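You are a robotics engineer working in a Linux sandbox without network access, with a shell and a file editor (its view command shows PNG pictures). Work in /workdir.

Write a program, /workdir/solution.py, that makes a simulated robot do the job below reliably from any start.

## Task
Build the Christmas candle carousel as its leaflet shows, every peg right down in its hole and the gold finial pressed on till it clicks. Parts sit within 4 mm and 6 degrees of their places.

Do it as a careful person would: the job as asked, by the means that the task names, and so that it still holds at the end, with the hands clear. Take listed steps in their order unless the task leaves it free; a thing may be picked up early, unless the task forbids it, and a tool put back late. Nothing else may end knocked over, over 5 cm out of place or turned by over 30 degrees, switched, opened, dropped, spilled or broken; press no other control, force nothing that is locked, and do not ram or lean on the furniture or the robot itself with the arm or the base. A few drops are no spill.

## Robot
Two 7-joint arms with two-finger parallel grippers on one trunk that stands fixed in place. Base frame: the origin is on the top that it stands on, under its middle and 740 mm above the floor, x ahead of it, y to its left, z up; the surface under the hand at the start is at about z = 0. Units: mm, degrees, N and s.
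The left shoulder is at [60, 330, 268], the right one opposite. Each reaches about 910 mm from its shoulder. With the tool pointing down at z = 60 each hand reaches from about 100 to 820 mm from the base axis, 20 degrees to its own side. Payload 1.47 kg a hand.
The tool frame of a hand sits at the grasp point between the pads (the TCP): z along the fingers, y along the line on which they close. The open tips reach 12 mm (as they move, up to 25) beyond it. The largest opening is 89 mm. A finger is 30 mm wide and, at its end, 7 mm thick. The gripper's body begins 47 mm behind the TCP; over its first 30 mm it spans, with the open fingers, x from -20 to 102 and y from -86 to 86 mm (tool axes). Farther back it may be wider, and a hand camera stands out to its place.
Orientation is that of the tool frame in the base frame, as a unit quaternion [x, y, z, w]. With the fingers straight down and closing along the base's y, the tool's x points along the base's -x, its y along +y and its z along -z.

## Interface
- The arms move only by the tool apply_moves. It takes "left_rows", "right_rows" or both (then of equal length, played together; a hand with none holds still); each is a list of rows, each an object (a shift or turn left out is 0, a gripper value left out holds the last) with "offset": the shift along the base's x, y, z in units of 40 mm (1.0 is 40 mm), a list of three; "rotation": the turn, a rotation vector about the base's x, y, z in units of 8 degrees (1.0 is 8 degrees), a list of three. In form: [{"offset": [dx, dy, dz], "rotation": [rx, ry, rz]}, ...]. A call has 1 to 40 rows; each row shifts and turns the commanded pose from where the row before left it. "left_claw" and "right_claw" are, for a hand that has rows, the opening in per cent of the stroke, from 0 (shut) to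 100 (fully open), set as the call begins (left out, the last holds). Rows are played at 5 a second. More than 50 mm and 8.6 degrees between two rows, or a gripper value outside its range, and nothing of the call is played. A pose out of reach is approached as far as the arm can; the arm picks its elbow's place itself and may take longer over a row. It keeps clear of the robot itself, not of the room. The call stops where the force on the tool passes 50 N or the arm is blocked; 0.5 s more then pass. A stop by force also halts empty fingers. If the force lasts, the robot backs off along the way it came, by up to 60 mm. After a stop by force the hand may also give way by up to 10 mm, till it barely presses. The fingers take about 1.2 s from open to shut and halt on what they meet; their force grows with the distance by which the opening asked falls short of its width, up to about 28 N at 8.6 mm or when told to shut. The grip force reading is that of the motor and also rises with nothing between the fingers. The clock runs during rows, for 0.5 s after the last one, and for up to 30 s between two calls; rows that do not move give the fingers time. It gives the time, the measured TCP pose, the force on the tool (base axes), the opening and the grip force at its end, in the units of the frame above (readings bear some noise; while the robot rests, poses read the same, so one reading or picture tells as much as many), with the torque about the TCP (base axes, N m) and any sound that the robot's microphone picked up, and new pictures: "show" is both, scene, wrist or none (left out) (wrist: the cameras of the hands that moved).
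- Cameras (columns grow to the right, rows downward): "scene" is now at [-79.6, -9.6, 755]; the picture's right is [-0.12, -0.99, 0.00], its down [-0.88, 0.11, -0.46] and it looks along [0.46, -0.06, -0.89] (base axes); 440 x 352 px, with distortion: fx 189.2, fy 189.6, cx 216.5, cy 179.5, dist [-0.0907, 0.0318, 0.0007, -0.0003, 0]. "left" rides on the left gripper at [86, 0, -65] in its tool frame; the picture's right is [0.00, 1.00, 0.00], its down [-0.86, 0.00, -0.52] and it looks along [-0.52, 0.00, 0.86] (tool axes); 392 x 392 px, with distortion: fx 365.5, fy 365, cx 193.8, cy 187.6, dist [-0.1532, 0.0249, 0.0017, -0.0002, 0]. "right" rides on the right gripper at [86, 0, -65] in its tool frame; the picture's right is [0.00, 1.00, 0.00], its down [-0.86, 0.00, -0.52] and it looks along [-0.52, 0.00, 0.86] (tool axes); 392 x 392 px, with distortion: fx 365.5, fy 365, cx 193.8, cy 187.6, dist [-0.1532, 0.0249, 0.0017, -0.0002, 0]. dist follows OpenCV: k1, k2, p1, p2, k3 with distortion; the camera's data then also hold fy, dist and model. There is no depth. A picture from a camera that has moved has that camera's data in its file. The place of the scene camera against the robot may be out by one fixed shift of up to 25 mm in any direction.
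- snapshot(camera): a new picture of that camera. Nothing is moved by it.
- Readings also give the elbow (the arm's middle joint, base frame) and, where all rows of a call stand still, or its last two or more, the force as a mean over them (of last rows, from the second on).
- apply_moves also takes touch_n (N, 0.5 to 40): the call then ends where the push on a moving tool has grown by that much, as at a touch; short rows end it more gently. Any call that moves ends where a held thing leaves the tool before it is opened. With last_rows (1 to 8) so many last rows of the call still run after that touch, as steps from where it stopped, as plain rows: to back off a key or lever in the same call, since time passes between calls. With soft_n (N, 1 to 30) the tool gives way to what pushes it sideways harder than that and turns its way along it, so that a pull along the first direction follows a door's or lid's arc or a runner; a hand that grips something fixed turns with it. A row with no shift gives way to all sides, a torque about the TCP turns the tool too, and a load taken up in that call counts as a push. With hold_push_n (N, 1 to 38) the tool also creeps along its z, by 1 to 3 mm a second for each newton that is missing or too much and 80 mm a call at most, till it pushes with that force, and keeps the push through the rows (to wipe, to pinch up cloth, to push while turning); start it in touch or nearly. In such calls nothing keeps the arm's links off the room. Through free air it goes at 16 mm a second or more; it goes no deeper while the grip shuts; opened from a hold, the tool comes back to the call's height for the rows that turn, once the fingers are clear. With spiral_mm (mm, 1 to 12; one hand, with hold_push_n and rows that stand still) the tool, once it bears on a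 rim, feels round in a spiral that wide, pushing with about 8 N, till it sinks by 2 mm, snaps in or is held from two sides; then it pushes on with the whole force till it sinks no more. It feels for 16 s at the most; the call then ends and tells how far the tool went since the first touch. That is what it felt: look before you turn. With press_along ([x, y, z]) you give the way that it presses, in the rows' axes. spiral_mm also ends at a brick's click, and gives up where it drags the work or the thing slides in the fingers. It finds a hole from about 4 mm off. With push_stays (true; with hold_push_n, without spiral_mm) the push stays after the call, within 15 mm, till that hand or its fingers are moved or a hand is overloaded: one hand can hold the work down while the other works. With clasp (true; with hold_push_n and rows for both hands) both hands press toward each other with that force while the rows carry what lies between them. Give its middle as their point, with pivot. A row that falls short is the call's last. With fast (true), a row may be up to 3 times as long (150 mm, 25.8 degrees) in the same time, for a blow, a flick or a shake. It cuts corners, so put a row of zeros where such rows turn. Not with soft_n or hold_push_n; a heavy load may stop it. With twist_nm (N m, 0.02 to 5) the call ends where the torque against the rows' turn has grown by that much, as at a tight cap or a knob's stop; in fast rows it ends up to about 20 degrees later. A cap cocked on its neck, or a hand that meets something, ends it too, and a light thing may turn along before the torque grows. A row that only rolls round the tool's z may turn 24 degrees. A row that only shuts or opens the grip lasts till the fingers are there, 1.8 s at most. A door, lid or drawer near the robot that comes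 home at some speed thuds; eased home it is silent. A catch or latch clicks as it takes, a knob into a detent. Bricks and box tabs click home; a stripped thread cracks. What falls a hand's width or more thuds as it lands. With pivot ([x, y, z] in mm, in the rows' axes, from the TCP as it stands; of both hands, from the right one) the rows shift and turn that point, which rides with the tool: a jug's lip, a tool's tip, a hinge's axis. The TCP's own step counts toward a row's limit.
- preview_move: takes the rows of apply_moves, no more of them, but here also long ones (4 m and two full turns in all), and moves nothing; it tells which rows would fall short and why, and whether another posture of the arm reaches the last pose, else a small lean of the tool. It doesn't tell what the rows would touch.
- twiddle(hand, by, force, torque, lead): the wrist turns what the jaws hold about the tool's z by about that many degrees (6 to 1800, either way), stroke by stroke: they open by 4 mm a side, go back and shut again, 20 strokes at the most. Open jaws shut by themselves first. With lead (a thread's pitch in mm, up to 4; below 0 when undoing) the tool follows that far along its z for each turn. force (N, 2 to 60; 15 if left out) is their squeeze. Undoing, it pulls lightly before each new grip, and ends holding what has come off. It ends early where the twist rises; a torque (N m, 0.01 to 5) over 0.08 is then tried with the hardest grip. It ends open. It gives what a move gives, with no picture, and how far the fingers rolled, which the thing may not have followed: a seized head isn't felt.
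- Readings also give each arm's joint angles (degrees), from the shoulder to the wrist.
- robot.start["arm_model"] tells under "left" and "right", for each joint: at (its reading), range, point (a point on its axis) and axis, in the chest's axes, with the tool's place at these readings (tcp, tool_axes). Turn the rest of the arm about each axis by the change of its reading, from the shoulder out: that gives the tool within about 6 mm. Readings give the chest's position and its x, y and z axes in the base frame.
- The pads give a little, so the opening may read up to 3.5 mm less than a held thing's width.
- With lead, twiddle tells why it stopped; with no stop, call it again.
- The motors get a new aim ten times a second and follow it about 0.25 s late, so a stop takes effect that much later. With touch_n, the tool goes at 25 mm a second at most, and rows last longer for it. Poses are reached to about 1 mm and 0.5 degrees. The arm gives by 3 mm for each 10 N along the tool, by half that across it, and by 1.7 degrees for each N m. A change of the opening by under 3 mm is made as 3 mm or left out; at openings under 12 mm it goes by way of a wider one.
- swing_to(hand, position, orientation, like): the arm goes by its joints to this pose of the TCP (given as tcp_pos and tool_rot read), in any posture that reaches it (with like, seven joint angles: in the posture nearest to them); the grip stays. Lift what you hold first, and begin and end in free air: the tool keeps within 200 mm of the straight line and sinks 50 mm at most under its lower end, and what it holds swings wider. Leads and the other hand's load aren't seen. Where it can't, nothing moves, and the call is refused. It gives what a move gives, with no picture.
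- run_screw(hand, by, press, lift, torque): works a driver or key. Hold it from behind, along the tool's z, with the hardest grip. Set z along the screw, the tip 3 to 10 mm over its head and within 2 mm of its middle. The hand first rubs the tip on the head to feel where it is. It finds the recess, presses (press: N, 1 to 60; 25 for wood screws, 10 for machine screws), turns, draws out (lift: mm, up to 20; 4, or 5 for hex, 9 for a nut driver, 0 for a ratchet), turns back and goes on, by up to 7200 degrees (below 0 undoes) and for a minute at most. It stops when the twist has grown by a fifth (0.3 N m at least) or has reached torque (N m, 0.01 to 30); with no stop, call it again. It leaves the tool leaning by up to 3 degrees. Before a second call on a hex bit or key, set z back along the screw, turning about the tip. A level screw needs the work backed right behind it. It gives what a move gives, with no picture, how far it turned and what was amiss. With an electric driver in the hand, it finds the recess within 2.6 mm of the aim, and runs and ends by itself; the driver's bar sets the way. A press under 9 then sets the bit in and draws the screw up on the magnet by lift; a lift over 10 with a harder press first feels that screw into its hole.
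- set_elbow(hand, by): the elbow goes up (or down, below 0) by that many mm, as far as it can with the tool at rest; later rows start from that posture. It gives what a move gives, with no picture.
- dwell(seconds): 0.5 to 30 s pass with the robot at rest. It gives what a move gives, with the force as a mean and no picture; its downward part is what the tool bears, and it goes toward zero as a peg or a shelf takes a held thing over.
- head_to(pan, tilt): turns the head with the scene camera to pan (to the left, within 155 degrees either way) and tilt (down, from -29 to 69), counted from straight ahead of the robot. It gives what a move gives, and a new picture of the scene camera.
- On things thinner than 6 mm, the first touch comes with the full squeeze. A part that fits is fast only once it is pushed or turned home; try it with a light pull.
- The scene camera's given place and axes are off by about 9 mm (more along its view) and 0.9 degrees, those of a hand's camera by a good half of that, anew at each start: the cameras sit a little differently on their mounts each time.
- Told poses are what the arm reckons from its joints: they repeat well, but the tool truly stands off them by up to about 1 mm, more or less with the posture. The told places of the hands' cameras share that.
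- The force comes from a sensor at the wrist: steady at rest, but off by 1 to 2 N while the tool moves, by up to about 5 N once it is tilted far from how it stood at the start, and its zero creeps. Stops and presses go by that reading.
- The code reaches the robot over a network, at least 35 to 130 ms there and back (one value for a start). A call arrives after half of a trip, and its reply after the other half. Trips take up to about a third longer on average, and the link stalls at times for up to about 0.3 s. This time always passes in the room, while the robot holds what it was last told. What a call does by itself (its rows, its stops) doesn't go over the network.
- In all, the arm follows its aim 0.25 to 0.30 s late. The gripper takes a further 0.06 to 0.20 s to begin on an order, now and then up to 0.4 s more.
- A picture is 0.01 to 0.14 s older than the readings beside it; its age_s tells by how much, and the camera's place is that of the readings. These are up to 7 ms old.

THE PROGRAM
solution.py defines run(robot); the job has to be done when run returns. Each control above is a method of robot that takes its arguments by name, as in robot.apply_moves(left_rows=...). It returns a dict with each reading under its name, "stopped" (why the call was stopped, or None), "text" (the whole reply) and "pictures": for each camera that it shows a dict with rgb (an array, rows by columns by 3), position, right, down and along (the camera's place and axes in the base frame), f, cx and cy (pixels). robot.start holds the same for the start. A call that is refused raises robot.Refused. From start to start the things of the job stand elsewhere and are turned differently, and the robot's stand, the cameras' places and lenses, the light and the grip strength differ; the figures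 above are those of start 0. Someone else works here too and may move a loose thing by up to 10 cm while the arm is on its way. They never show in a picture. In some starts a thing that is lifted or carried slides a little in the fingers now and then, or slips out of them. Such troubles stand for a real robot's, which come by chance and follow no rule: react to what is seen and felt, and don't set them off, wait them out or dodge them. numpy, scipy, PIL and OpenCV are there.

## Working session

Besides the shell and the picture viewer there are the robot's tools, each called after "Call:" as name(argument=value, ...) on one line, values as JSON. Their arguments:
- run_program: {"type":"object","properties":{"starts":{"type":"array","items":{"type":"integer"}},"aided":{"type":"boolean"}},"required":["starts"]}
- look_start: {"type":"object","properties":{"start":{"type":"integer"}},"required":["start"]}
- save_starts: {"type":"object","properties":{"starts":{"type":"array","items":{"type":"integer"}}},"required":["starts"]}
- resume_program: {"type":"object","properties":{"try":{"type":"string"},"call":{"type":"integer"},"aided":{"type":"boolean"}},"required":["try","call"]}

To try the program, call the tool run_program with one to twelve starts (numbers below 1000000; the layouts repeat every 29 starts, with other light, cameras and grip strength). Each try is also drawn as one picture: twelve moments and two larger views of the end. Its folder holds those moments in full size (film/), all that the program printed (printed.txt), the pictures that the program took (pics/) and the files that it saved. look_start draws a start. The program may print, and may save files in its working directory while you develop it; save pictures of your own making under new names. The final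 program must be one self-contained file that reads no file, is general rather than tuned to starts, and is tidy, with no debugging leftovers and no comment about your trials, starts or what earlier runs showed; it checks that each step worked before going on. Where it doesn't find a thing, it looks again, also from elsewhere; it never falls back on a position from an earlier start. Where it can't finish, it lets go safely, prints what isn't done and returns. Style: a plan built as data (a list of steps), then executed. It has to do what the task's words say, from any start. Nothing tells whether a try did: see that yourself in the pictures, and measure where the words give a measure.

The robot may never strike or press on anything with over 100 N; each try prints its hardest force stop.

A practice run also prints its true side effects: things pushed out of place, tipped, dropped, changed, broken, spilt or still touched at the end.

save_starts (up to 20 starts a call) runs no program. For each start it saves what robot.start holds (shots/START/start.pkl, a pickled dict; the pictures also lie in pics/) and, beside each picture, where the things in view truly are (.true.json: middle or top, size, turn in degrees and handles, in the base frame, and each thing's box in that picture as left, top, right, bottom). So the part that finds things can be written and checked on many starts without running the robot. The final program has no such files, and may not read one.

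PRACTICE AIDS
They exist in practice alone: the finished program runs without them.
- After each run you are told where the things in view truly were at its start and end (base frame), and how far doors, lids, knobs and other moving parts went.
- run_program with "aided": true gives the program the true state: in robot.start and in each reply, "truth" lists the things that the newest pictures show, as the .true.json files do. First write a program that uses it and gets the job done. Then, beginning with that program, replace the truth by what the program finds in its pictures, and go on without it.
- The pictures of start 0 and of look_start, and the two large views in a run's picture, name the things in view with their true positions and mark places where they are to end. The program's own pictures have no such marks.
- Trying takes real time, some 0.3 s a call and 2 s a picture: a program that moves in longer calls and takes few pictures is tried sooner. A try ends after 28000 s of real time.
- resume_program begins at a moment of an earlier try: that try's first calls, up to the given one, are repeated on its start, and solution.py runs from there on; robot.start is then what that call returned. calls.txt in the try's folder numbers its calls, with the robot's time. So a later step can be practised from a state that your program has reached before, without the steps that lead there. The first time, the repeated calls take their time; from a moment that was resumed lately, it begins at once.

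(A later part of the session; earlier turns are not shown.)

```bash
cd /workdir; cat dev/lg.sh dev/ch.sh; for s in 6 14 18 7 8; do echo "=== $s"; grep -E "SEATED|TROUBLE|REFUSED|CRASH|AUDIT|FALLEN|MISSING|choose" runs/020_start$s/log.txt | awk '/SEATED finial/{f=1} f' | cut -c1-230 | head -34; done
```

```text
#!/bin/bash
# lg.sh RUN c0 c1 [exclude-regex]
awk -F'[][ ]' -v a=$2 -v b=$3 '$2>=a && $2<=b' /workdir/runs/$1/log.txt | grep -v "  look [0-9]" | grep -Ev "${4:-zzzz}" | sed -E "s/ +/ /g; s/\[ /[/g; s/ [0-9]+s\]/]/; s/\{'touch_n': ([0-9.]+)\}/t\1/; s/ \((left|right) hand\): the force on the tool cha.*//; s/insert\///" | cut -c1-${W:-130}
#!/bin/bash
# ch.sh RUN c0 c1 : choices and finds, rounded
awk -F'[][ ]' -v a=$2 -v b=$3 '$2>=a && $2<=b' /workdir/runs/$1/log.txt | grep -E "choose|found|TROUBLE|SEATED|forget" | grep -v "direct.*None" | python3 -c "
import sys,re
for l in sys.stdin:
    l=re.sub(r'-?\d+\.\d(?!\d)',lambda m:str(round(float(m[0]))),l); l=re.sub(r'[\s,\']+',' ',l).replace('[ ','[').replace('. ',' '); print(re.sub(r' \d+s\]',']',l,count=1)[:210])"
=== 6
[837 1772s] SEATED finial [0.0, -0.6, 1.4, -0.7, -0.2, -0.0] 0.7 parent yaw -0.2
[856 1798s] choose vane [369.3 250.9  25.9  -0.3  -0.9   0.6] firm-direct 1.5 s -> ('left', 'cost', 2.2, 'grasp', [17.0, 0.0, 29.6, 0.0, 15.0, 180.0], 'take', [179.9, -14.1, -0.6], 'leave', [313.9, -99.2, 243.6, -86.5, -15.0, -0.0
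[885 1853s] SEATED vane [0.1, -0.1, 0.3, 0.2, 0.3, 0.1] 0.92 yaw 5.1 parent yaw 4.9
[892 1873s] choose vane [462.7 195.7  17.9 -86.4  13.5 -29.3] firm-direct 0.3 s -> None
[892 1873s] choose vane [462.7 195.7  17.9 -86.4  13.5 -29.3] turn-relay 2.3 s -> ('right', 'cost', 11.4, 'grasp', [17.0, -11.9, 20.8, 0.0, -0.0, -140.0], 'take', [93.6, -13.5, -10.7], 'leave', [437.9, -489.1, 37.6, 150.0, -12.0, 
[916 1928s] choose vane [ 154.5 -481.1   17.9  -59.    13.7  -29.4] firm-direct 1.5 s -> ('right', 'cost', 3.3, 'grasp', [17.0, 0.0, 29.6, 0.0, 15.0, 180.0], 'take', [112.9, -26.6, 32.2], 'leave', [352.3, -149.3, 243.6, 158.2, -14
[945 1979s] SEATED vane [0.1, 0.2, 0.1, -2.1, 0.3, 0.2] 0.92 yaw 6.2 parent yaw 6.1
[945 1979s] choose vane [ 420.3 -476.9   17.6  -29.4   13.7  -29.5] firm-direct 1.3 s -> ('right', 'cost', 3.6, 'grasp', [13.0, 0.0, 29.6, 0.0, -15.0, 180.0], 'take', [157.9, -0.5, 28.5], 'leave', [324.2, -169.4, 243.5, 99.9, 15.8
[975 2031s] SEATED vane [0.3, 0.3, 0.2, -0.5, -0.1, -0.1] 0.9 yaw 6.2 parent yaw 6.4
[985 2057s] choose vane [ 121.   209.5   17.3 -107.9   13.4  -28.2] firm-direct 2.3 s -> ('right', 'cost', 3.6, 'grasp', [15.0, 0.0, 26.4, 180.0, 0.0, 180.0], 'take', [-107.9, 13.4, -28.2], 'leave', [290.9, -161.6, 239.9, -139.9, 
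[1015 2108s] SEATED vane [0.2, 0.4, -0.0, 0.1, -0.0, -0.3] 0.88 yaw 6.5 parent yaw 6.9
[1023 2128s] choose vane [364.4 413.9   6.3 -66.2  -7.4 -81.9] firm-direct 0.0 s -> None
[1023 2128s] choose vane [364.4 413.9   6.3 -66.2  -7.4 -81.9] turn-relay 2.8 s -> ('left', 'cost', 16.7, 'grasp', [24.0, -24.2, 6.6, -165.0, 0.0, 90.0], 'take', [-64.1, 7.4, 8.1], 'leave', [226.2, 138.7, 35.8, 62.1, 8.9, 8.1], 'g
[1045 2178s] choose vane [465.   49.   26.3 173.2  -2.8  -0.9] firm-direct 0.7 s -> ('left', 'cost', 2.2, 'grasp', [15.0, 0.0, 26.4, 0.0, 0.0, 180.0], 'take', [-6.8, 2.8, 0.9], 'leave', [283.8, -127.5, 241.0, -19.4, 1.1, 1.4], 'go
[1074 2235s] SEATED vane [0.1, 0.1, -0.6, -0.5, -0.4, -0.0] 0.92 yaw 6.0 parent yaw 6.1
[1074 2235s] choose vane [217.3 117.8   6.5  59.1  -6.7 -83.5] firm-direct 0.0 s -> None
[1074 2235s] choose vane [217.3 117.8   6.5  59.1  -6.7 -83.5] turn-relay 2.8 s -> ('right', 'cost', 14.9, 'grasp', [22.0, -20.9, 6.6, 0.0, 0.0, -90.0], 'take', [-120.9, 6.7, -6.5], 'leave', [218.2, 113.0, 32.4, -90.0, 6.0, -8.0],
[1098 2288s] choose vane [222.   93.8   6.1  89.5  -7.3 -81.9] firm-direct 0.0 s -> None
[1098 2288s] choose vane [222.   93.8   6.1  89.5  -7.3 -81.9] turn-relay 4.5 s -> ('right', 'cost', 16.8, 'grasp', [24.0, -24.2, 6.6, -165.0, 0.0, 90.0], 'take', [91.7, 7.5, 8.2], 'leave', [231.5, 117.4, 35.8, 122.1, 8.9, 8.1], '
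[1122 2343s] choose vane [245.1 100.2   6.2 119.6  -7.3 -82. ] firm-direct 0.0 s -> None
[1122 2343s] choose vane [245.1 100.2   6.2 119.6  -7.3 -82. ] turn-relay 3.1 s -> ('left', 'cost', 16.4, 'grasp', [20.0, -24.2, 6.6, 165.0, 0.0, 90.0], 'take', [117.4, -22.1, 8.6], 'leave', [233.5, 114.0, 35.4, 117.8, -20.8, 8.5]
[1140 2383s] choose vane [245.  101.    6.1 119.8  -7.3 -82. ] firm-direct 0.0 s -> None
[1140 2383s] choose vane [245.  101.    6.1 119.8  -7.3 -82. ] turn-relay 4.1 s -> ('right', 'cost', 18.0, 'grasp', [24.0, -24.2, 6.6, 15.0, 0.0, -90.0], 'take', [-58.1, -7.6, -8.0], 'leave', [311.5, -522.6, 35.8, -57.9, -8.9, -8.
[1149 2407s] TROUBLE Trouble('the right arm stopped in row 1 (right hand): the force on the tool passed its limit at 50 N (the readings are from after the stop); the commanded pose is now the measured one') at ['advance', 'add_par
[1157 2422s] choose vane [245.6 102.5   6.  120.   -7.3 -82.1] firm-direct 0.0 s -> None
[1157 2422s] choose vane [245.6 102.5   6.  120.   -7.3 -82.1] turn-relay 4.2 s -> ('right', 'cost', 19.0, 'grasp', [24.0, -24.2, 6.6, -165.0, 0.0, 90.0], 'take', [122.0, 7.6, 7.9], 'leave', [298.7, -525.4, 35.8, 92.1, 8.9, 8.1], 
[1181 2478s] choose vane [ 301.3 -547.9    6.9   90.2   -6.7  -83.7] firm-direct 0.0 s -> None
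[1181 2478s] choose vane [ 301.3 -547.9    6.9   90.2   -6.7  -83.7] turn-relay 1.0 s -> ('right', 'cost', 14.4, 'grasp', [22.0, -20.9, 6.6, 180.0, 0.0, 90.0], 'take', [90.2, -6.7, 6.3], 'leave', [312.0, -524.3, 32.4, 120.0, -6.0,
[1200 2518s] choose vane [ 324.9 -539.6    6.6  120.2   -6.7  -83.7] firm-direct 0.0 s -> None
[1200 2518s] choose vane [ 324.9 -539.6    6.6  120.2   -6.7  -83.7] turn-relay 1.8 s -> ('right', 'cost', 16.3, 'grasp', [22.0, -20.9, 6.6, 0.0, 0.0, -90.0], 'take', [-59.8, 6.7, -6.3], 'leave', [320.6, -480.9, 36.1, 60.0, 6.0, 1
[1221 2566s] choose vane [ 320.9 -457.1    6.5 -122.5   -7.   -82.5] firm-direct 0.0 s -> None
[1221 2566s] choose vane [ 320.9 -457.1    6.5 -122.5   -7.   -82.5] turn-relay 2.9 s -> ('right', 'cost', 17.4, 'grasp', [24.0, -24.2, 6.6, 15.0, 0.0, -90.0], 'take', [59.5, -7.9, -7.5], 'leave', [288.5, -477.4, 35.8, 122.1, -8.9
[1241 2611s] choose vane [ 276.2 -460.4    6.5  -61.1   -7.2  -82.1] firm-direct 0.0 s -> None
[1241 2611s] choose vane [ 276.2 -460.4    6.5  -61.1   -7.2  -82.1] turn-relay 1.3 s -> ('right', 'cost', 16.5, 'grasp', [24.0, -24.2, 6.6, 15.0, 0.0, -90.0], 'take', [121.0, -7.6, -7.9], 'leave', [388.5, -477.4, 35.8, 122.1, -8.
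=== 14
[507 1021s] SEATED finial [-0.2, -0.1, 1.6, 0.2, 0.1, -0.0] 0.77 parent yaw -0.6
[524 1050s] choose vane [383.8 144.   25.2   2.   -0.5   0.8] firm-direct 3.9 s -> ('left', 'cost', 2.4, 'grasp', [17.0, 0.0, 29.6, 0.0, 15.0, 180.0], 'take', [-177.8, -14.5, -0.8], 'leave', [320.7, -75.9, 243.0, -89.3, -15.3, -0.
[553 1110s] SEATED vane [0.8, 0.3, 0.6, -1.0, 0.5, 0.4] 0.9 yaw 1.7 parent yaw 1.2
[553 1110s] choose vane [386.   90.1  26.    2.   -0.3   0.7] firm-direct 3.6 s -> ('left', 'cost', 2.9, 'grasp', [15.0, 0.0, 26.4, 0.0, 0.0, 180.0], 'take', [-178.0, 0.3, -0.7], 'leave', [350.2, -91.2, 239.1, -147.7, -1.4, 0.8], 
[584 1172s] SEATED vane [0.5, 0.5, 0.6, 0.4, 0.1, 0.2] 0.87 yaw 1.0 parent yaw 0.9
[584 1172s] choose vane [388.2  36.2  26.1   2.   -0.8   0.9] firm-direct 1.9 s -> ('left', 'cost', 3.3, 'grasp', [15.0, 0.0, 26.4, 0.0, 0.0, 180.0], 'take', [-178.0, 0.8, -0.9], 'leave', [351.8, -127.4, 239.7, 152.0, 0.5, 1.7], '
[617 1234s] SEATED vane [-0.1, 0.6, -0.1, 0.4, -0.3, -0.4] 0.93 yaw 1.3 parent yaw 1.7
[628 1260s] choose vane [ 518.9  389.5   16.2 -109.2    3.7  150.5] firm-direct 0.0 s -> None
[628 1260s] choose vane [ 518.9  389.5   16.2 -109.2    3.7  150.5] turn-relay 1.5 s -> None
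[632 1272s] choose vane [226.9 379.8  17.4 -91.9  13.9 -29.2] firm-direct 1.9 s -> ('left', 'cost', 3.8, 'grasp', [17.0, 0.0, 29.6, 180.0, -15.0, 180.0], 'take', [-100.1, 26.8, -32.1], 'leave', [289.4, -131.1, 243.7, -147.0, 13.1,
[667 1340s] SEATED vane [0.0, -0.3, 0.2, -0.6, -0.4, 0.2] 0.89 yaw 0.3 parent yaw 0.1
[677 1365s] choose vane [300.7 270.2  17.4  -6.2  -1.6 -29.4] firm-direct 0.7 s -> ('left', 'cost', 3.5, 'grasp', [15.0, 0.0, 26.4, 180.0, 0.0, 180.0], 'take', [-6.2, -1.6, -29.4], 'leave', [291.0, -94.3, 241.6, 151.2, -1.4, 1.4],
[698 1409s] TROUBLE Trouble('the right arm fell short by 97 mm and 0 degrees') at ['advance', 'add_part', 'fit_in', 'insert', 'post_onlooker', 'close_view', 'view_from', 'travel', 'glide']
[711 1450s] AUDIT True [2.1, 0.7]
[711 1450s] choose vane [272.8 471.6 415.7 129.3  -1.9   0.2] firm-direct 0.1 s -> ('left', 'cost', 3.0, 'grasp', [15.0, -0.6, 24.4, 178.9, -1.3, 179.9], 'take', [128.2, -0.6, 0.4], 'leave', [288.8, -93.2, 238.7, 150.4, 0.8, 2.2],
[732 1498s] SEATED vane [1.0, -0.3, -0.0, -0.4, -0.1, 0.1] 0.85 yaw -0.9 parent yaw -1.0
[732 1498s] choose vane [ 518.9  389.5   16.2 -109.2    3.7  150.5] firm-direct 0.0 s -> None
[732 1498s] choose vane [ 518.9  389.5   16.2 -109.2    3.7  150.5] turn-relay 1.5 s -> ('left', 'cost', 20.8, 'grasp', [-0.0, 5.5, -31.4, -90.0, 30.0, 0.0], 'take', [160.8, 0.5, -3.7], 'leave', [274.7, 126.3, 44.3, 60.0, 0.0, 0.0
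[760 1558s] choose vane [279.5 136.2  16.6 151.    4.5 148.8] firm-direct 0.0 s -> None
[760 1558s] choose vane [279.5 136.2  16.6 151.    4.5 148.8] turn-relay 1.8 s -> ('right', 'cost', 18.9, 'grasp', [-0.0, 5.5, -31.4, 90.0, -30.0, 0.0], 'take', [-118.9, 1.2, 4.5], 'leave', [253.2, 113.4, 44.3, -150.0, 0.0, 0.0], 
[785 1614s] choose vane [262.2 119.6  16.2 120.1   3.2 152.8] firm-direct 0.0 s -> None
[785 1614s] choose vane [262.2 119.6  16.2 120.1   3.2 152.8] turn-relay 1.5 s -> ('right', 'cost', 19.3, 'grasp', [-0.0, 1.9, -30.0, -90.0, 15.0, 0.0], 'take', [30.8, -12.2, -3.3], 'leave', [204.2, 126.5, 41.4, -30.0, -15.0, 0.0]
[810 1673s] choose vane [217.5 120.   16.7  60.    4.  153.2] firm-direct 0.0 s -> None
[810 1673s] choose vane [217.5 120.   16.7  60.    4.  153.2] turn-relay 2.2 s -> ('right', 'cost', 20.2, 'grasp', [-0.0, 1.9, -30.0, 90.0, -15.0, 0.0], 'take', [150.8, 11.8, 4.1], 'leave', [346.9, -494.3, 41.4, -90.0, 15.0, 0.0],
[836 1742s] choose vane [ 345.1 -478.3   17.  -179.2    3.3  152.2] firm-direct 0.0 s -> None
[836 1742s] choose vane [ 345.1 -478.3   17.  -179.2    3.3  152.2] turn-relay 0.5 s -> ('right', 'cost', 17.8, 'grasp', [-0.0, 1.9, -30.0, 90.0, -15.0, 0.0], 'take', [-88.5, 12.7, 3.3], 'leave', [346.9, -494.3, 41.4, -90.0, 15.0,
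[856 1787s] choose vane [ 346.2 -480.3   17.3 -178.6    4.4  148.8] firm-direct 0.0 s -> None
[856 1787s] choose vane [ 346.2 -480.3   17.3 -178.6    4.4  148.8] turn-relay 0.4 s -> ('right', 'cost', 19.0, 'grasp', [-0.0, 1.9, -30.0, -90.0, 15.0, 0.0], 'take', [92.7, -16.2, -4.6], 'leave', [314.3, -433.1, 41.4, 180.0, -15.
[875 1828s] choose vane [ 300.5 -433.9   17.4  -89.5    3.8  150.4] firm-direct 0.0 s -> None
[875 1828s] choose vane [ 300.5 -433.9   17.4  -89.5    3.8  150.4] turn-relay 0.3 s -> ('right', 'cost', 18.1, 'grasp', [-0.0, 1.9, -30.0, -90.0, 15.0, 0.0], 'take', [-178.5, -14.6, -3.9], 'leave', [314.3, -433.1, 41.4, 180.0, -1
[894 1869s] choose vane [ 300.8 -433.5   17.5  -89.8    3.7  150.4] firm-direct 0.0 s -> None
[894 1869s] choose vane [ 300.8 -433.5   17.5  -89.8    3.7  150.4] turn-relay 0.6 s -> ('right', 'cost', 20.1, 'grasp', [-0.0, 1.9, -30.0, 90.0, -15.0, 0.0], 'take', [1.2, 14.6, 3.9], 'leave', [388.9, -432.3, 41.4, 30.0, 15.0, 0.
[913 1909s] choose vane [ 377.2 -440.5   17.4  -59.8    3.4  152.4] firm-direct 0.0 s -> None
[913 1909s] choose vane [ 377.2 -440.5   17.4  -59.8    3.4  152.4] turn-relay 0.3 s -> ('right', 'cost', 17.7, 'grasp', [-0.0, 1.9, -30.0, -90.0, 15.0, 0.0], 'take', [-149.1, -12.6, -3.5], 'leave', [388.9, -432.3, 41.4, -150.0, -
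=== 18
[517 1058s] SEATED finial [-0.3, -0.2, 1.3, -0.3, 0.5, -0.0] 0.74 parent yaw -1.1
[533 1084s] choose vane [384.6 296.8  25.3   5.8  -1.7   0.8] firm-direct 1.2 s -> ('left', 'cost', 2.0, 'grasp', [17.0, 0.0, 29.6, 0.0, 15.0, 180.0], 'take', [-174.0, -13.3, -0.8], 'leave', [342.8, 56.5, 244.1, -142.4, -14.8, 0.2
[564 1143s] SEATED vane [0.7, -0.3, 0.8, -0.9, 0.5, 0.4] 0.89 yaw 1.2 parent yaw 0.9
[564 1143s] choose vane [396.4 189.5  26.1   5.9  -0.4   0.8] firm-direct 1.4 s -> ('left', 'cost', 2.4, 'grasp', [17.0, 0.0, 29.6, 0.0, 15.0, 180.0], 'take', [-173.9, -14.6, -0.8], 'leave', [283.8, 9.7, 243.8, 39.8, -13.6, -0.7],
[595 1207s] SEATED vane [0.1, -0.3, 0.6, -1.3, -0.2, 0.1] 0.92 yaw 3.9 parent yaw 3.8
[595 1207s] choose vane [390.7 242.4  26.2   5.8  -0.6   0.5] firm-direct 1.3 s -> ('left', 'cost', 2.1, 'grasp', [15.0, 0.0, 26.4, 0.0, 0.0, 180.0], 'take', [-174.2, 0.6, -0.5], 'leave', [346.9, 20.4, 239.6, 162.5, -0.1, -0.3], '
[629 1268s] SEATED vane [-0.0, 0.1, 0.2, 0.4, -0.0, -0.1] 0.9 yaw 3.9 parent yaw 4.0
[629 1268s] choose vane [379.1 348.9  26.1   5.9  -0.7   0.3] firm-direct 1.2 s -> ('left', 'cost', 2.5, 'grasp', [15.0, 0.0, 26.4, 0.0, 0.0, 180.0], 'take', [-174.1, 0.7, -0.3], 'leave', [321.9, -3.8, 239.7, 102.8, -0.4, 1.5], 'g
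[661 1327s] SEATED vane [0.6, -0.2, 0.8, -2.4, -0.3, 0.1] 0.89 yaw 4.2 parent yaw 4.1
[672 1352s] choose vane [ 322.5  265.5   17.7 -119.6   13.9  -28.7] firm-direct 1.4 s -> ('left', 'cost', 4.3, 'grasp', [13.0, 0.0, 29.6, 180.0, 15.0, 180.0], 'take', [-112.5, 0.7, -27.8], 'leave', [281.4, 40.9, 244.0, 163.1, -16.
[698 1400s] SEATED vane [0.2, 0.0, 0.4, 0.7, 0.1, 0.2] 0.81 yaw 3.9 parent yaw 3.8
[706 1420s] choose vane [345.3 543.6   6.7 -37.3  -7.5 -81.7] firm-direct 0.0 s -> None
[706 1420s] choose vane [345.3 543.6   6.7 -37.3  -7.5 -81.7] turn-relay 2.3 s -> ('left', 'cost', 16.1, 'grasp', [24.0, -24.2, 6.6, 15.0, 0.0, -90.0], 'take', [144.8, -7.4, -8.3], 'leave', [217.4, 488.5, 35.8, -147.9, -8.9, -8.1]
[726 1466s] choose vane [200.4 476.4   6.7  28.7  -7.5 -81.8] firm-direct 0.0 s -> None
[726 1466s] choose vane [200.4 476.4   6.7  28.7  -7.5 -81.8] turn-relay 1.9 s -> ('left', 'cost', 16.6, 'grasp', [27.6, -25.6, 6.6, 30.0, 0.0, -90.0], 'take', [-146.9, -22.2, -8.7], 'leave', [218.1, 501.1, 37.5, -175.6, -23.7, -8
[745 1511s] choose vane [192.5 499.1   6.7  -0.6  -7.5 -81.6] firm-direct 0.0 s -> None
[745 1511s] choose vane [192.5 499.1   6.7  -0.6  -7.5 -81.6] turn-relay 2.9 s -> ('left', 'cost', 19.9, 'grasp', [27.6, -25.6, 6.6, -150.0, 0.0, 90.0], 'take', [3.9, 22.2, 9.0], 'leave', [218.1, 501.1, 37.5, 4.4, 23.7, 8.7], 'goa
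[765 1560s] choose vane [193.1 499.3   6.8  -0.   -6.8 -83.5] firm-direct 0.0 s -> None
[765 1560s] choose vane [193.1 499.3   6.8  -0.   -6.8 -83.5] turn-relay 2.7 s -> ('left', 'cost', 21.3, 'grasp', [24.0, -24.2, 6.6, 15.0, 0.0, -90.0], 'take', [-178.4, -8.1, -6.5], 'leave', [265.4, 498.7, 35.8, 2.1, -8.9, -8.1], 
[786 1614s] choose vane [287.2 501.3   6.4 179.2  -7.5 -82.2] firm-direct 0.0 s -> None
[786 1614s] choose vane [287.2 501.3   6.4 179.2  -7.5 -82.2] turn-relay 0.6 s -> ('left', 'cost', 15.8, 'grasp', [20.0, -24.2, 6.6, 165.0, 0.0, 90.0], 'take', [177.1, -22.3, 8.4], 'leave', [266.0, 513.5, 35.4, -152.2, -20.8, 8.5]
[805 1656s] choose vane [ 279.4  525.2    6.5 -149.9   -7.5  -82. ] firm-direct 0.0 s -> None
[805 1656s] choose vane [ 279.4  525.2    6.5 -149.9   -7.5  -82. ] turn-relay 1.6 s -> ('left', 'cost', 19.3, 'grasp', [20.0, -24.2, 6.6, 165.0, 0.0, 90.0], 'take', [-152.1, -22.3, 8.6], 'leave', [266.0, 513.5, 35.4, -152.2, -20.
[823 1699s] choose vane [ 279.3  525.     6.2 -150.3   -7.5  -82. ] firm-direct 0.0 s -> None
[823 1699s] choose vane [ 279.3  525.     6.2 -150.3   -7.5  -82. ] turn-relay 1.8 s -> ('left', 'cost', 21.5, 'grasp', [20.0, -24.2, 6.6, -15.0, -0.0, -90.0], 'take', [27.5, 22.3, -8.6], 'leave', [346.5, -314.0, 35.4, 117.8, 20.8
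[849 1761s] choose vane [ 337.  -300.7    5.6  -59.8   -7.5  -82.2] firm-direct 0.0 s -> None
[849 1761s] choose vane [ 337.  -300.7    5.6  -59.8   -7.5  -82.2] turn-relay 4.7 s -> ('right', 'cost', 16.2, 'grasp', [24.0, -24.2, 6.6, 15.0, 0.0, -90.0], 'take', [122.2, -7.3, -7.8], 'leave', [334.6, -338.7, 35.8, -177.9, -8.
[870 1811s] choose vane [ 311.4 -341.2    6.    -0.1   -7.4  -82.3] firm-direct 0.0 s -> None
[870 1811s] choose vane [ 311.4 -341.2    6.    -0.1   -7.4  -82.3] turn-relay 1.5 s -> ('right', 'cost', 16.2, 'grasp', [24.0, -24.2, 6.6, 15.0, 0.0, -90.0], 'take', [-178.1, -7.5, -7.7], 'leave', [434.6, -338.7, 35.8, -177.9, -8
[890 1858s] choose vane [ 411.8 -340.4    6.1   -1.3   -7.5  -82.2] firm-direct 0.0 s -> None
[890 1858s] choose vane [ 411.8 -340.4    6.1   -1.3   -7.5  -82.2] turn-relay 1.4 s -> ('right', 'cost', 14.0, 'grasp', [24.0, -24.2, 6.6, 15.0, 0.0, -90.0], 'take', [-179.3, -7.4, -7.8], 'leave', [434.6, -338.7, 35.8, -177.9, -8
[910 1904s] choose vane [ 412.5 -341.3    6.    -0.2   -7.5  -82.3] firm-direct 0.0 s -> None
[910 1904s] choose vane [ 412.5 -341.3    6.    -0.2   -7.5  -82.3] turn-relay 1.0 s -> ('right', 'cost', 16.2, 'grasp', [24.0, -24.2, 6.6, -165.0, 0.0, 90.0], 'take', [1.8, 7.4, 7.7], 'leave', [481.3, -353.8, 35.8, 152.1, 8.9, 8.
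[929 1948s] choose vane [ 502.2 -363.4    6.1  150.    -7.3  -82.3] firm-direct 0.0 s -> None
=== 7
[511 1023s] SEATED finial [-0.2, 0.3, 1.4, -1.1, 0.2, 0.0] 0.7 parent yaw 0.8
[530 1051s] choose vane [319.3 197.2  25.7   0.6   0.9  -0.2] firm-direct 3.7 s -> ('left', 'cost', 2.6, 'grasp', [17.0, 0.0, 29.6, 0.0, 15.0, 180.0], 'take', [-179.5, -15.9, 0.2], 'leave', [279.0, -134.5, 242.7, -95.9, -14.7, -0.
[559 1109s] SEATED vane [-0.0, 0.0, 0.1, -0.1, 0.3, 0.2] 0.91 yaw -3.5 parent yaw -3.6
[559 1109s] choose vane [319.3 145.2  25.6   0.4   0.3   0. ] firm-direct 3.3 s -> ('left', 'cost', 2.8, 'grasp', [15.0, 0.0, 26.4, 180.0, 0.0, 180.0], 'take', [0.4, 0.3, 0.0], 'leave', [308.9, -156.7, 239.0, 19.6, 1.2, -1.8], 'go
[587 1170s] SEATED vane [0.7, -0.4, 0.2, -2.2, 0.5, 0.2] 0.89 yaw -1.9 parent yaw -2.0
[587 1170s] choose vane [321.7  36.7  25.9   0.1   0.8  -1.3] firm-direct 1.8 s -> ('left', 'cost', 2.9, 'grasp', [15.0, 0.0, 26.4, 180.0, 0.0, 180.0], 'take', [0.1, 0.8, -1.3], 'leave', [247.8, -146.0, 239.9, 141.2, 0.0, 2.0], 'g
[617 1233s] SEATED vane [-0.2, 0.1, 0.7, 0.9, 0.4, -0.2] 0.84 yaw -1.9 parent yaw -1.8
[617 1233s] choose vane [ 460.5 -543.9   17.1   28.7   13.7  -29.3] firm-direct 1.8 s -> ('right', 'cost', 4.3, 'grasp', [15.0, 0.0, 26.4, 0.0, 0.0, 180.0], 'take', [-151.3, -13.7, 29.3], 'leave', [302.3, -191.3, 240.7, 141.5, 1.0
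[647 1292s] SEATED vane [-0.2, -0.0, 0.2, -0.5, 0.2, -0.1] 0.91 yaw -2.2 parent yaw -2.0
[660 1321s] choose vane [ 51.  148.1  17.5 -30.   13.8 -26.5] firm-direct 1.9 s -> ('right', 'cost', 4.4, 'grasp', [15.0, 0.0, 26.4, 0.0, 0.0, 180.0], 'take', [150.0, -13.8, 26.5], 'leave', [271.5, -204.6, 240.3, 81.3, 2.0, 1.6], 
[690 1374s] SEATED vane [0.2, 0.2, 0.4, 0.3, -0.1, -0.2] 0.91 yaw -2.4 parent yaw -2.2
[698 1398s] choose vane [327.8 305.4   6.8 -18.5  -7.5 -82.2] firm-direct 0.0 s -> None
[698 1398s] choose vane [327.8 305.4   6.8 -18.5  -7.5 -82.2] turn-relay 8.4 s -> ('right', 'cost', 18.3, 'grasp', [24.0, -24.2, 6.6, 15.0, 0.0, -90.0], 'take', [163.5, -7.4, -7.8], 'leave', [358.7, -506.2, 35.8, 152.1, -8.9, -8.1
[724 1463s] choose vane [ 338.8 -495.     6.6  -32.3   -7.3  -82. ] firm-direct 0.0 s -> None
[724 1463s] choose vane [ 338.8 -495.     6.6  -32.3   -7.3  -82. ] turn-relay 1.5 s -> ('right', 'cost', 13.8, 'grasp', [24.0, -24.2, 6.6, 15.0, 0.0, -90.0], 'take', [149.8, -7.6, -8.0], 'leave', [358.7, -506.2, 35.8, 152.1, -8.9
[744 1509s] choose vane [ 339.4 -497.2    6.9  -30.7   -7.1  -82. ] firm-direct 0.0 s -> None
[744 1509s] choose vane [ 339.4 -497.2    6.9  -30.7   -7.1  -82. ] turn-relay 1.3 s -> ('right', 'cost', 15.9, 'grasp', [24.0, -24.2, 6.6, -165.0, 0.0, 90.0], 'take', [-28.6, 7.7, 8.0], 'leave', [391.5, -542.6, 35.8, 122.1, 8.9, 
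[763 1555s] choose vane [ 404.7 -559.1    6.2  119.1   -7.3  -81.9] firm-direct 0.0 s -> None
[763 1555s] choose vane [ 404.7 -559.1    6.2  119.1   -7.3  -81.9] turn-relay 0.9 s -> ('right', 'cost', 14.3, 'grasp', [24.0, -24.2, 6.6, -165.0, 0.0, 90.0], 'take', [121.2, 7.6, 8.1], 'leave', [401.3, -533.8, 35.8, 152.1, 8.9, 
[782 1598s] choose vane [ 420.3 -542.3    6.4  148.2   -7.3  -81.9] firm-direct 0.0 s -> None
[782 1598s] choose vane [ 420.3 -542.3    6.4  148.2   -7.3  -81.9] turn-relay 2.3 s -> ('right', 'cost', 16.9, 'grasp', [24.0, -24.2, 6.6, 15.0, 0.0, -90.0], 'take', [-29.7, -7.5, -8.1], 'leave', [491.5, -542.6, 35.8, -57.9, -8.9
[802 1647s] choose vane [ 504.3 -558.8    6.7  119.    -6.6  -83.4] firm-direct 0.0 s -> None
[802 1647s] choose vane [ 504.3 -558.8    6.7  119.    -6.6  -83.4] turn-relay 1.1 s -> ('right', 'cost', 14.2, 'grasp', [24.0, -24.2, 6.6, 15.0, 0.0, -90.0], 'take', [-59.3, -8.3, -6.6], 'leave', [491.5, -542.6, 35.8, -57.9, -8.9
[822 1694s] choose vane [ 505.1 -559.8    6.7  119.4   -6.7  -83.3] firm-direct 0.0 s -> None
[822 1694s] choose vane [ 505.1 -559.8    6.7  119.4   -6.7  -83.3] turn-relay 0.7 s -> ('right', 'cost', 16.0, 'grasp', [24.0, -24.2, 6.6, -165.0, 0.0, 90.0], 'take', [121.2, 8.2, 6.7], 'leave', [468.5, -497.4, 35.8, -57.9, 8.9, 
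[844 1745s] choose vane [ 455.5 -479.9    6.9  -61.    -7.2  -82. ] firm-direct 0.0 s -> None
[844 1745s] choose vane [ 455.5 -479.9    6.9  -61.    -7.2  -82. ] turn-relay 0.8 s -> ('right', 'cost', 14.2, 'grasp', [24.0, -24.2, 6.6, 15.0, 0.0, -90.0], 'take', [121.1, -7.7, -8.0], 'leave', [468.5, -497.4, 35.8, 122.1, -8.9
[864 1790s] choose vane [ 456.5 -479.7    6.5  -61.    -7.3  -82. ] firm-direct 0.0 s -> None
[864 1790s] choose vane [ 456.5 -479.7    6.5  -61.    -7.3  -82. ] turn-relay 1.4 s -> ('right', 'cost', 17.5, 'grasp', [24.0, -24.2, 6.6, -165.0, 0.0, 90.0], 'take', [-58.9, 7.6, 8.0], 'leave', [468.5, -497.4, 35.8, -57.9, 8.9, 
[886 1840s] choose vane [ 456.9 -479.1    6.4  -60.2   -7.4  -81.7] firm-direct 0.0 s -> None
[886 1840s] choose vane [ 456.9 -479.1    6.4  -60.2   -7.4  -81.7] turn-relay 2.9 s -> ('right', 'cost', 20.9, 'grasp', [22.0, -20.9, 6.6, 0.0, 0.0, -90.0], 'take', [119.8, 7.4, -8.3], 'leave', [278.2, -547.0, 32.4, -90.0, 6.0, -
[907 1893s] choose vane [ 280.8 -566.7    6.5   89.    -7.3  -81.9] firm-direct 0.0 s -> None
[907 1893s] choose vane [ 280.8 -566.7    6.5   89.    -7.3  -81.9] turn-relay 1.4 s -> ('right', 'cost', 16.7, 'grasp', [22.0, -20.9, 6.6, 180.0, 0.0, 90.0], 'take', [89.0, -7.3, 8.1], 'leave', [292.0, -544.3, 32.4, 120.0, -6.0, 
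[926 1935s] choose vane [ 305.  -559.1    6.6  119.6   -7.3  -81.9] firm-direct 0.0 s -> None
=== 8
[479 924s] SEATED finial [0.1, 0.1, 1.5, 0.4, 0.1, 0.0] 0.66 parent yaw -0.5
[501 957s] choose vane [369.  139.6  27.1  -0.5  -0.8   0.2] firm-direct 3.9 s -> ('left', 'cost', 2.3, 'grasp', [17.0, 0.0, 29.6, 0.0, 15.0, 180.0], 'take', [179.6, -14.2, -0.2], 'leave', [326.7, -46.5, 242.8, -93.0, -14.9, -0.1]
[528 1014s] SEATED vane [0.7, 0.4, 0.3, 0.3, 0.3, -0.0] 0.91 yaw -0.5 parent yaw -0.5
[528 1014s] choose vane [370.3 193.2  25.8  -0.   -0.3   1.1] firm-direct 3.0 s -> ('left', 'cost', 2.4, 'grasp', [15.0, 0.0, 26.4, 0.0, 0.0, 180.0], 'take', [180.0, 0.3, -1.1], 'leave', [357.9, -65.0, 239.6, -153.1, -1.2, 0.9], '
[549 1060s] TROUBLE Trouble("the carousel isn't as it was") at ['advance', 'add_part', 'fit_in', 'insert']
[559 1085s] AUDIT True [1.7, -0.7]
[559 1085s] choose vane [255.5 493.7 414.5 -51.9  -0.3   1. ] firm-direct 0.2 s -> ('left', 'cost', 2.9, 'grasp', [14.1, 0.9, 25.5, 0.2, 0.7, 178.5], 'take', [128.3, -0.4, 0.5], 'leave', [353.0, -98.9, 239.7, 147.5, 0.3, 2.5], 'go
[580 1125s] SEATED vane [0.3, 0.2, 0.0, -1.2, 0.1, -0.0] 0.9 yaw -1.3 parent yaw -1.2
[580 1125s] choose vane [370.1  84.6  26.2   0.3  -0.6   1. ] firm-direct 0.6 s -> ('left', 'cost', 2.7, 'grasp', [17.0, 0.0, 29.6, 0.0, 15.0, 180.0], 'take', [-179.5, -14.4, -1.1], 'leave', [293.5, -99.6, 242.5, 26.8, -13.8, 0.3]
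[614 1188s] SEATED vane [0.1, -0.4, -0.1, -0.8, -0.1, 0.0] 0.9 yaw -0.5 parent yaw -0.5
[624 1210s] choose vane [476.9 458.3  17.1 -97.7  13.6 -28.7] firm-direct 0.6 s -> ('left', 'cost', 4.4, 'grasp', [13.0, 0.0, 29.6, 180.0, 15.0, 180.0], 'take', [-90.5, 0.3, -27.8], 'leave', [324.1, -116.8, 243.7, -92.3, -15.3, -0
[636 1231s] TROUBLE Trouble("the vane wasn't where it had been") at ['advance', 'add_part', 'fit_in', 'take', 'shut_on', 'last_look']
[643 1255s] choose vane [520.  487.   17.1 -98.6   3.6 150.3] firm-direct 0.0 s -> None
[643 1255s] choose vane [520.  487.   17.1 -98.6   3.6 150.3] turn-relay 2.0 s -> None
[650 1274s] choose vane [336.2 323.7  17.8 -60.6 -10.3  16.3] firm-direct 2.8 s -> ('right', 'cost', 5.2, 'grasp', [15.0, 0.0, 26.4, 180.0, 0.0, 180.0], 'take', [-60.6, -10.3, 16.3], 'leave', [324.0, -118.8, 240.4, -92.4, -0.3, -0
[683 1335s] SEATED vane [0.6, 0.1, 0.0, -0.3, 0.2, 0.0] 0.82 yaw 0.2 parent yaw 0.1
[683 1335s] choose vane [520.  487.   17.1 -98.6   3.6 150.3] firm-direct 0.0 s -> None
[683 1335s] choose vane [520.  487.   17.1 -98.6   3.6 150.3] turn-relay 1.7 s -> None
[696 1368s] choose vane [ 124.6  171.7   16.2 -178.7   13.3  -27.6] firm-direct 2.7 s -> ('left', 'cost', 4.1, 'grasp', [13.0, 0.0, 29.6, 180.0, 15.0, 180.0], 'take', [-171.8, -0.0, -26.8], 'leave', [296.3, -67.6, 243.7, 148.7, -1
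[729 1433s] SEATED vane [0.7, 0.2, 0.0, 0.2, 0.1, -0.2] 0.77 yaw 1.0 parent yaw 1.3
[729 1433s] choose vane [520.  487.   17.1 -98.6   3.6 150.3] firm-direct 0.0 s -> None
[729 1433s] choose vane [520.  487.   17.1 -98.6   3.6 150.3] turn-relay 1.7 s -> None
[729 1433s] choose vane [520.  487.   17.1 -98.6   3.6 150.3] make-direct 9.7 s -> None
[729 1433s] choose vane [520.  487.   17.1 -98.6   3.6 150.3] make-relay 18.1 s -> None
[750 1519s] choose vane [519.9 487.2  17.1 -98.6   3.6 150.4] turn-relay 3.2 s -> None
[750 1519s] choose vane [519.9 487.2  17.1 -98.6   3.6 150.4] make-relay 15.0 s -> ('left', 'cost', 36.0, 'grasp', [-2.1, 2.0, -34.3, -179.3, -6.9, -5.9], 'take', [-95.8, -2.8, -23.7], 'leave', [265.8, -441.3, 45.1, -27.2, -6.3, -
[776 1597s] choose vane [ 262.9 -453.8   17.   -30.1    3.4  152.7] firm-direct 0.0 s -> None
[776 1597s] choose vane [ 262.9 -453.8   17.   -30.1    3.4  152.7] turn-relay 1.5 s -> ('right', 'cost', 19.3, 'grasp', [-0.0, 0.0, -26.7, -90.0, 0.0, 0.0], 'take', [-118.3, -27.2, -3.8], 'leave', [335.8, -446.5, 37.5, 150.0, -30
[795 1638s] choose vane [ 322.8 -438.4   17.4 -118.8    3.8  153.4] firm-direct 0.0 s -> None
[795 1638s] choose vane [ 322.8 -438.4   17.4 -118.8    3.8  153.4] turn-relay 0.3 s -> ('right', 'cost', 17.8, 'grasp', [-0.0, 1.9, -30.0, -90.0, 15.0, 0.0], 'take', [152.0, -11.6, -3.9], 'leave', [335.8, -446.5, 41.4, 150.0, -15
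[814 1677s] choose vane [ 323.2 -439.1   17.4 -119.8    3.7  153.2] firm-direct 0.0 s -> None
[814 1677s] choose vane [ 323.2 -439.1   17.4 -119.8    3.7  153.2] turn-relay 0.8 s -> ('right', 'cost', 20.2, 'grasp', [-0.0, 1.9, -30.0, 90.0, -15.0, 0.0], 'take', [-29.1, 11.7, 3.8], 'leave', [333.5, -515.8, 41.4, -120.0, 15.0
[834 1722s] choose vane [ 340.6 -503.6   17.1  150.6    3.4  152.4] firm-direct 0.0 s -> None
[834 1722s] choose vane [ 340.6 -503.6   17.1  150.6    3.4  152.4] turn-relay 0.4 s -> ('right', 'cost', 18.2, 'grasp', [-0.0, 0.0, -26.7, 90.0, 0.0, 0.0], 'take', [-117.6, 27.5, 3.8], 'leave', [333.5, -515.8, 37.5, -120.0, 30.0,
```

```bash
cd /workdir && wc -l tmp/stress1.txt; grep NONE tmp/stress1.txt; awk '{print $(NF-2)}' tmp/stress1.txt | sort | uniq -c; cat src/70_grasps.py
```

```text
257 tmp/stress1.txt
10 start7 spindle 0 due [492, 347] NONE None 22
11 start10 firtree 1 due [560, -191] NONE None 45
93 start3 spindle 0 due [75, -430] NONE None 27
108 start6 pillar 0 due [66, -21] NONE None 36
112 start11 firtree 1 due [90, 31] NONE None 49
133 start17 spindle 0 due [34, -224] NONE None 26
174 start14 candle 0 due [142, -416] NONE None 24
180 start12 finial 1 due [67, 241] NONE None 37
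186 start6 finial 0 due [545, -334] NONE None 25
205 start19 candle 0 due [81, -244] NONE None 24
208 start0 spindle 0 due [164, 362] NONE None 23
252 start0 finial 1 due [62, -66] NONE None 39
      3 MS-direct
     44 MS-relay
     12 NONE
     91 firm
    107 turn


# ---------------------------------------------------------------- grasps

BACK_OFF = 65.0

# Width between the pads, and the height on the upright part that they reach down to.
UPRIGHT_GRIPS = {TURNTABLE: (26, 15), TREE: (28, 14.5), TOADSTOOL: (29.6, 21.5), PILLAR: (17.3, 102), CANDLE: (14, 41),
                 CROWN: (30, 12.5), SPINDLE: (12, 129), HUB: (58, 4), FINIAL: (22, 15)}
# Heights on the axis of a lying part at which slanted pads may begin.
SLANTED_GRIPS = {TREE: (18, 20.5), TOADSTOOL: (24, 28), PILLAR: (113,), CANDLE: (52,), SPINDLE: (134,), FINIAL: (17.5,)}


@dataclass(eq=False)
class Grasp:
    """The tool's pose in the part's frame, and the opening when it is shut."""
    frame: np.ndarray
    width: float
    cost: float


def holds_clear(grasp, shape):
    """Whether nothing but the pads' faces would touch the part."""
    return box_distance(gripper_boxes(grasp.width, grasp.width + 8), moved(inv(grasp.frame), shape.cloud)).min() > -0.9


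def lowest_of_hand(tools, width):
    return (tools[..., 2, :3] @ box_corners(gripper_boxes(width, width + 6)).T).min(-1) + tools[..., 2, 3]


def grasp_by_corner(at, width, lean, corner, cost):
    """The grasp that leans about the y axis of a frame and has the pads' lower corner at this x and z."""
    side = 1 if lean >= 0 else -1
    frame = at @ shift(side * corner[0], 0, corner[1]) @ turn("y", lean) @ DOWN @ shift(16 * side, 0, -fingertip(width))
    return Grasp(frame, width, cost)


def grasps_from_above(at, width, floor, leans, cost=0.0):
    for lean, shallower in product(leans, (0, 2.5)):
        across = np.interp(abs(lean), (0, 15, 30, 60, 90), (16, 11, 7, 0, -5))
        yield grasp_by_corner(at, width, lean, (across, floor + shallower), cost + abs(lean) / 20 + shallower)


def slanted_grasps(shape):
    width = UPRIGHT_GRIPS[shape][0]
    for lean, start, spare in product((-55, -45, -35, 35, 45, 55), SLANTED_GRIPS[shape], (1.3, 2.7, 4.2, 6)):
        beyond, slant = width / 2 - spare, np.radians(abs(lean))
        if beyond > 3.5:
            lower = 32 - beyond / np.cos(slant)
            corner = lower * np.cos(slant), start - lower * np.sin(slant)
            yield grasp_by_corner(np.eye(4), width, lean, corner, spare / 2 + start - SLANTED_GRIPS[shape][0])


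@lru_cache(maxsize=None)
def usual_grasps(shape, lying, turning):
    """The grasps for a part that stands or lies; for turning it over there are more."""
    if shape is VANE:
        found = [grasp for x in (15, 9) for grasp in grasps_from_above(shift(x), 12, 1.5, range(-30, 31, 15), 3 - x / 5)]
        if turning:
            for roll in (-90, 90):
                found += grasps_from_above(shift(22, 0, 6.6) @ turn("x", roll), 13.2, -4, range(-30, 31, 15))
            found += grasps_from_above(turn("x", 180) @ turn("z", 90), 8, 2, range(-90, 91, 15))
            for roll in (-150, -130, -40, 25, 40, 55, 120):
                width = 12 * abs(np.cos(np.radians(roll))) + 13.2 * abs(np.sin(np.radians(roll)))
                found += grasps_from_above(shift(17, 0, 6.6) @ turn("x", roll), width, -6.5, (-30, -15, 0, 15, 30), 8)
    elif lying and shape in SLANTED_GRIPS:
        found = list(slanted_grasps(shape))
        if turning:
            width = UPRIGHT_GRIPS[shape][0]
            found += grasps_from_above(shift(z=SLANTED_GRIPS[shape][0] + 4) @ turn("y", 90), width, -width / 4, (0,))
    else:
        found = list(grasps_from_above(np.eye(4), *UPRIGHT_GRIPS[shape], range(-45, 46, 15)))
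    found = [grasp for grasp in found if holds_clear(grasp, shape)]
    if shape is VANE:
        return [Grasp(grasp.frame @ turn("z", flip), grasp.width, grasp.cost) for grasp in found for flip in (0, 180)]
    return [Grasp(turn("z", spin) @ grasp.frame, grasp.width, grasp.cost) for grasp in found for spin in range(0, 360, 15)]


def firm_grasps(thing):
    return usual_grasps(thing.shape, thing.lying, False)


def turning_grasps(thing):
    return usual_grasps(thing.shape, thing.lying, True)


def pinch(shape, tips):
    """The grasp with the pads' tips at this frame, if they bear on opposite points that lie well inside them; or None."""
    local = moved(inv(tips), shape.cloud)
    inside = np.minimum(16 - np.abs(local[:, 0]), -local[:, 2])
    between = local[inside > 3]
    width = np.ptp(between[:, 1]) if len(between) else 0
    if not 6 < width < 75 or np.ptp(local[inside > -2, 1]) > width + 0.8:
        return None
    low, high = (between[side * between[:, 1] > (side * between[:, 1]).max() - 0.3].mean(0) for side in (-1, 1))
    skew, middle = angle_between(high - low, np.eye(3)[1]), (low + high) / 2
    frame = tips @ shift(0, middle[1], -fingertip(width))
    if skew > 22 or not holds_clear(Grasp(frame, width, 0), shape):
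        return None
    return Grasp(frame, round(width), skew / 6 + norm(moved(tips, middle) - shape.centre) / 8 + max(0, 6 + middle[2]) / 2)


def makeshift_grasps(thing):
    """Grasps from all sides, picked at random, for a thing that is hemmed in."""
    chance, found = np.random.default_rng(), []
    lengthwise = turn("y", 90 * (thing.shape is VANE))
    for _ in takewhile(lambda _: len(found) < 2500, range(40000)):
        (spin, lean), cant = chance.uniform(-180, 180, 2), chance.choice((0, 0, 0, -10, 10, -20, 20, 90))
        axes = lengthwise @ turn("z", spin) @ turn("x", cant) @ turn("y", lean)
        for _ in range(5 * ((thing.pose @ axes)[2, 2] < -0.45)):
            beside = shift(chance.uniform(-13, 13), 0, chance.uniform(3, 14))
            grasp = pinch(thing.shape, pose(chance.choice(thing.shape.cloud)) @ axes @ beside)
            if grasp and lowest_of_hand(thing.pose @ grasp.frame, grasp.width) > 1:
                found.append(Grasp(grasp.frame, grasp.width, grasp.cost + min(abs(cant), 40) / 8))
    return found


@dataclass(eq=False)
class Transfer:
    """How a hand takes a thing and where it sets it. The fingers open by so much a side at either end."""
    arm: Arm
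    thing: Thing
    grasp: Grasp
    goal: np.ndarray
    take_clearance: float
    leave_clearance: float
    short: float
    cost: float


def awkwardness(arm, tools, width):
    """A quick cost for tool poses: higher near those that were tried, endless where they lean too far or meet the mat."""
    tilt = np.degrees(np.arccos(np.clip(-tools[..., 2, 2], -1, 1)))
    reach = norm((tools[..., :3, 3] - 240 * tools[..., :3, 2] - arm.shoulder)[..., :2], axis=-1)
    cost = (tilt / 35) ** 2 + ((reach - 400) / 220) ** 2
    for tried in arm.tried:
        off = (tools - tried)[..., :3, :] ** 2
        cost = cost + (off[..., 3].sum(-1) < 50 ** 2) * (0.7 + 3 * np.exp(-4 * off[..., :3].sum((-1, -2))))
    return np.where((tilt < 65) & (lowest_of_hand(tools, width) > 1) & (reach < 730), cost, np.inf)


def unhandiness(space, thing):
    """A quick cost for taking a thing as it lies, so that it can be seated."""
    choice = firm_grasps(thing)
    tools = thing.pose @ np.array([grasp.frame for grasp in choice])
    cost = awkwardness(space.arm, tools, choice[0].width)
    wrists = (tools[:, :3, 3] - 170 * tools[:, :3, 2])[np.isfinite(cost)]
    room = np.minimum(space.tree.query(wrists, distance_upper_bound=100)[0], 100)
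    return (cost[np.isfinite(cost)] + (100 - room) / 8).min(initial=np.inf)


def finger_room(space, tool, width, clearances):
    """How far the fingers can open there with the way back free, and a cost for the tightness; or None."""
    best = None
    for clearance in clearances:
        boxes = gripper_boxes(width, min(STROKE, width + 2 * clearance))
        boxes[:, 0, 2] -= BACK_OFF
        gaps = space.box_gaps(tool, boxes)
        tips, body = gaps[:4].min(), gaps[4:].min()
        if tips < 0.9 or body < 3:
            break
        cost = 0.3 * max(0, 5 - tips) + 0.2 * max(0, 16 - body) + 0.25 * (clearances[-1] - clearance)
        best = min(best or (cost, clearance), (cost, clearance))
    return best


def room_to_take(space, thing, grasp, above):
    tool = thing.pose @ grasp.frame
    room = finger_room(space, tool, grasp.width, (2.5, 5, 9))
    shut = gripper_boxes(grasp.width, grasp.width)
    if room and all(space.box_gaps(shift(z=z) @ tool, shut).min() > 1 for z in (20, above)):
        for posture in space.postures([tool @ shift(z=-BACK_OFF), tool, shift(z=above) @ tool]):
            return room[0] + space.strain(posture[None])[0], room[1]
    return None


def can_take(space, thing, above):
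    """Whether the space's arm has room for a sound grasp on the thing."""
    return any(grasp.cost + awkwardness(space.arm, thing.pose @ grasp.frame, grasp.width) < 8
               and room_to_take(space, thing, grasp, above) for grasp in turning_grasps(thing))


def room_to_leave(space, tool, width, above, shorts):
    """As finger_room, and how far short of the goal the thing has to be let go."""
    for short in shorts:
        at = shift(z=short) @ tool
        room = finger_room(space, at, width, (2.5, 5))
        if room:
            if all(space.box_gaps(shift(z=z) @ tool, gripper_boxes(width, width)).min() > 2 for z in (20, above)):
                for posture in space.postures([shift(z=above) @ tool, at, at @ shift(z=-BACK_OFF)]):
                    return room[0] + 0.6 * short + space.strain(posture[None])[0], room[1], short
            break
    return None


def best_transfer(space, thing, choice, goals, above, shorts, limit):
    """The best way for the space's arm to bring the thing to one of the goals, each a cost and a pose; or None."""
    arm, frames = space.arm, np.array([grasp.frame for grasp in choice])
    takes, leaves = thing.pose @ frames, np.array([goal for _, goal in goals]) @ frames[:, None]
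    costs = np.add.outer([grasp.cost for grasp in choice], [cost for cost, _ in goals])
    costs = costs + 0.1 * (3 - (takes[:, None, :3, :3] * leaves[..., :3, :3]).sum((2, 3)))
    for width in {grasp.width for grasp in choice}:
        rows = np.array([grasp.width == width for grasp in choice])
        costs[rows] += awkwardness(arm, takes[rows], width)[:, None] + awkwardness(arm, leaves[rows], width)
    taking, leaving, best = {0: (0, 0)} if arm.held else {}, {}, None
    for row, column in zip(*np.unravel_index(np.argsort(costs, axis=None), costs.shape)):
        effort = len(taking) + len(leaving)
        if costs[row, column] + effort / 40 * (best is not None) >= limit or effort > 600 + len(choice):
            break
        grasp, key = choice[row], (leaves[row, column] * (20, 20, 20, 1)).round().astype(int).tobytes()
        if row not in taking and leaving.get(key, True):
            taking[row] = room_to_take(space, thing, grasp, above)
        if key not in leaving and taking.get(row):
            leaving[key] = room_to_leave(space, leaves[row, column], grasp.width, above, shorts)
        if taking.get(row) and leaving.get(key):
            cost = costs[row, column] + taking[row][0] + leaving[key][0]
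            if cost < limit:
                limit, best = cost, Transfer(arm, thing, grasp, goals[column][1], taking[row][1], *leaving[key][1:], cost)
    return best
```

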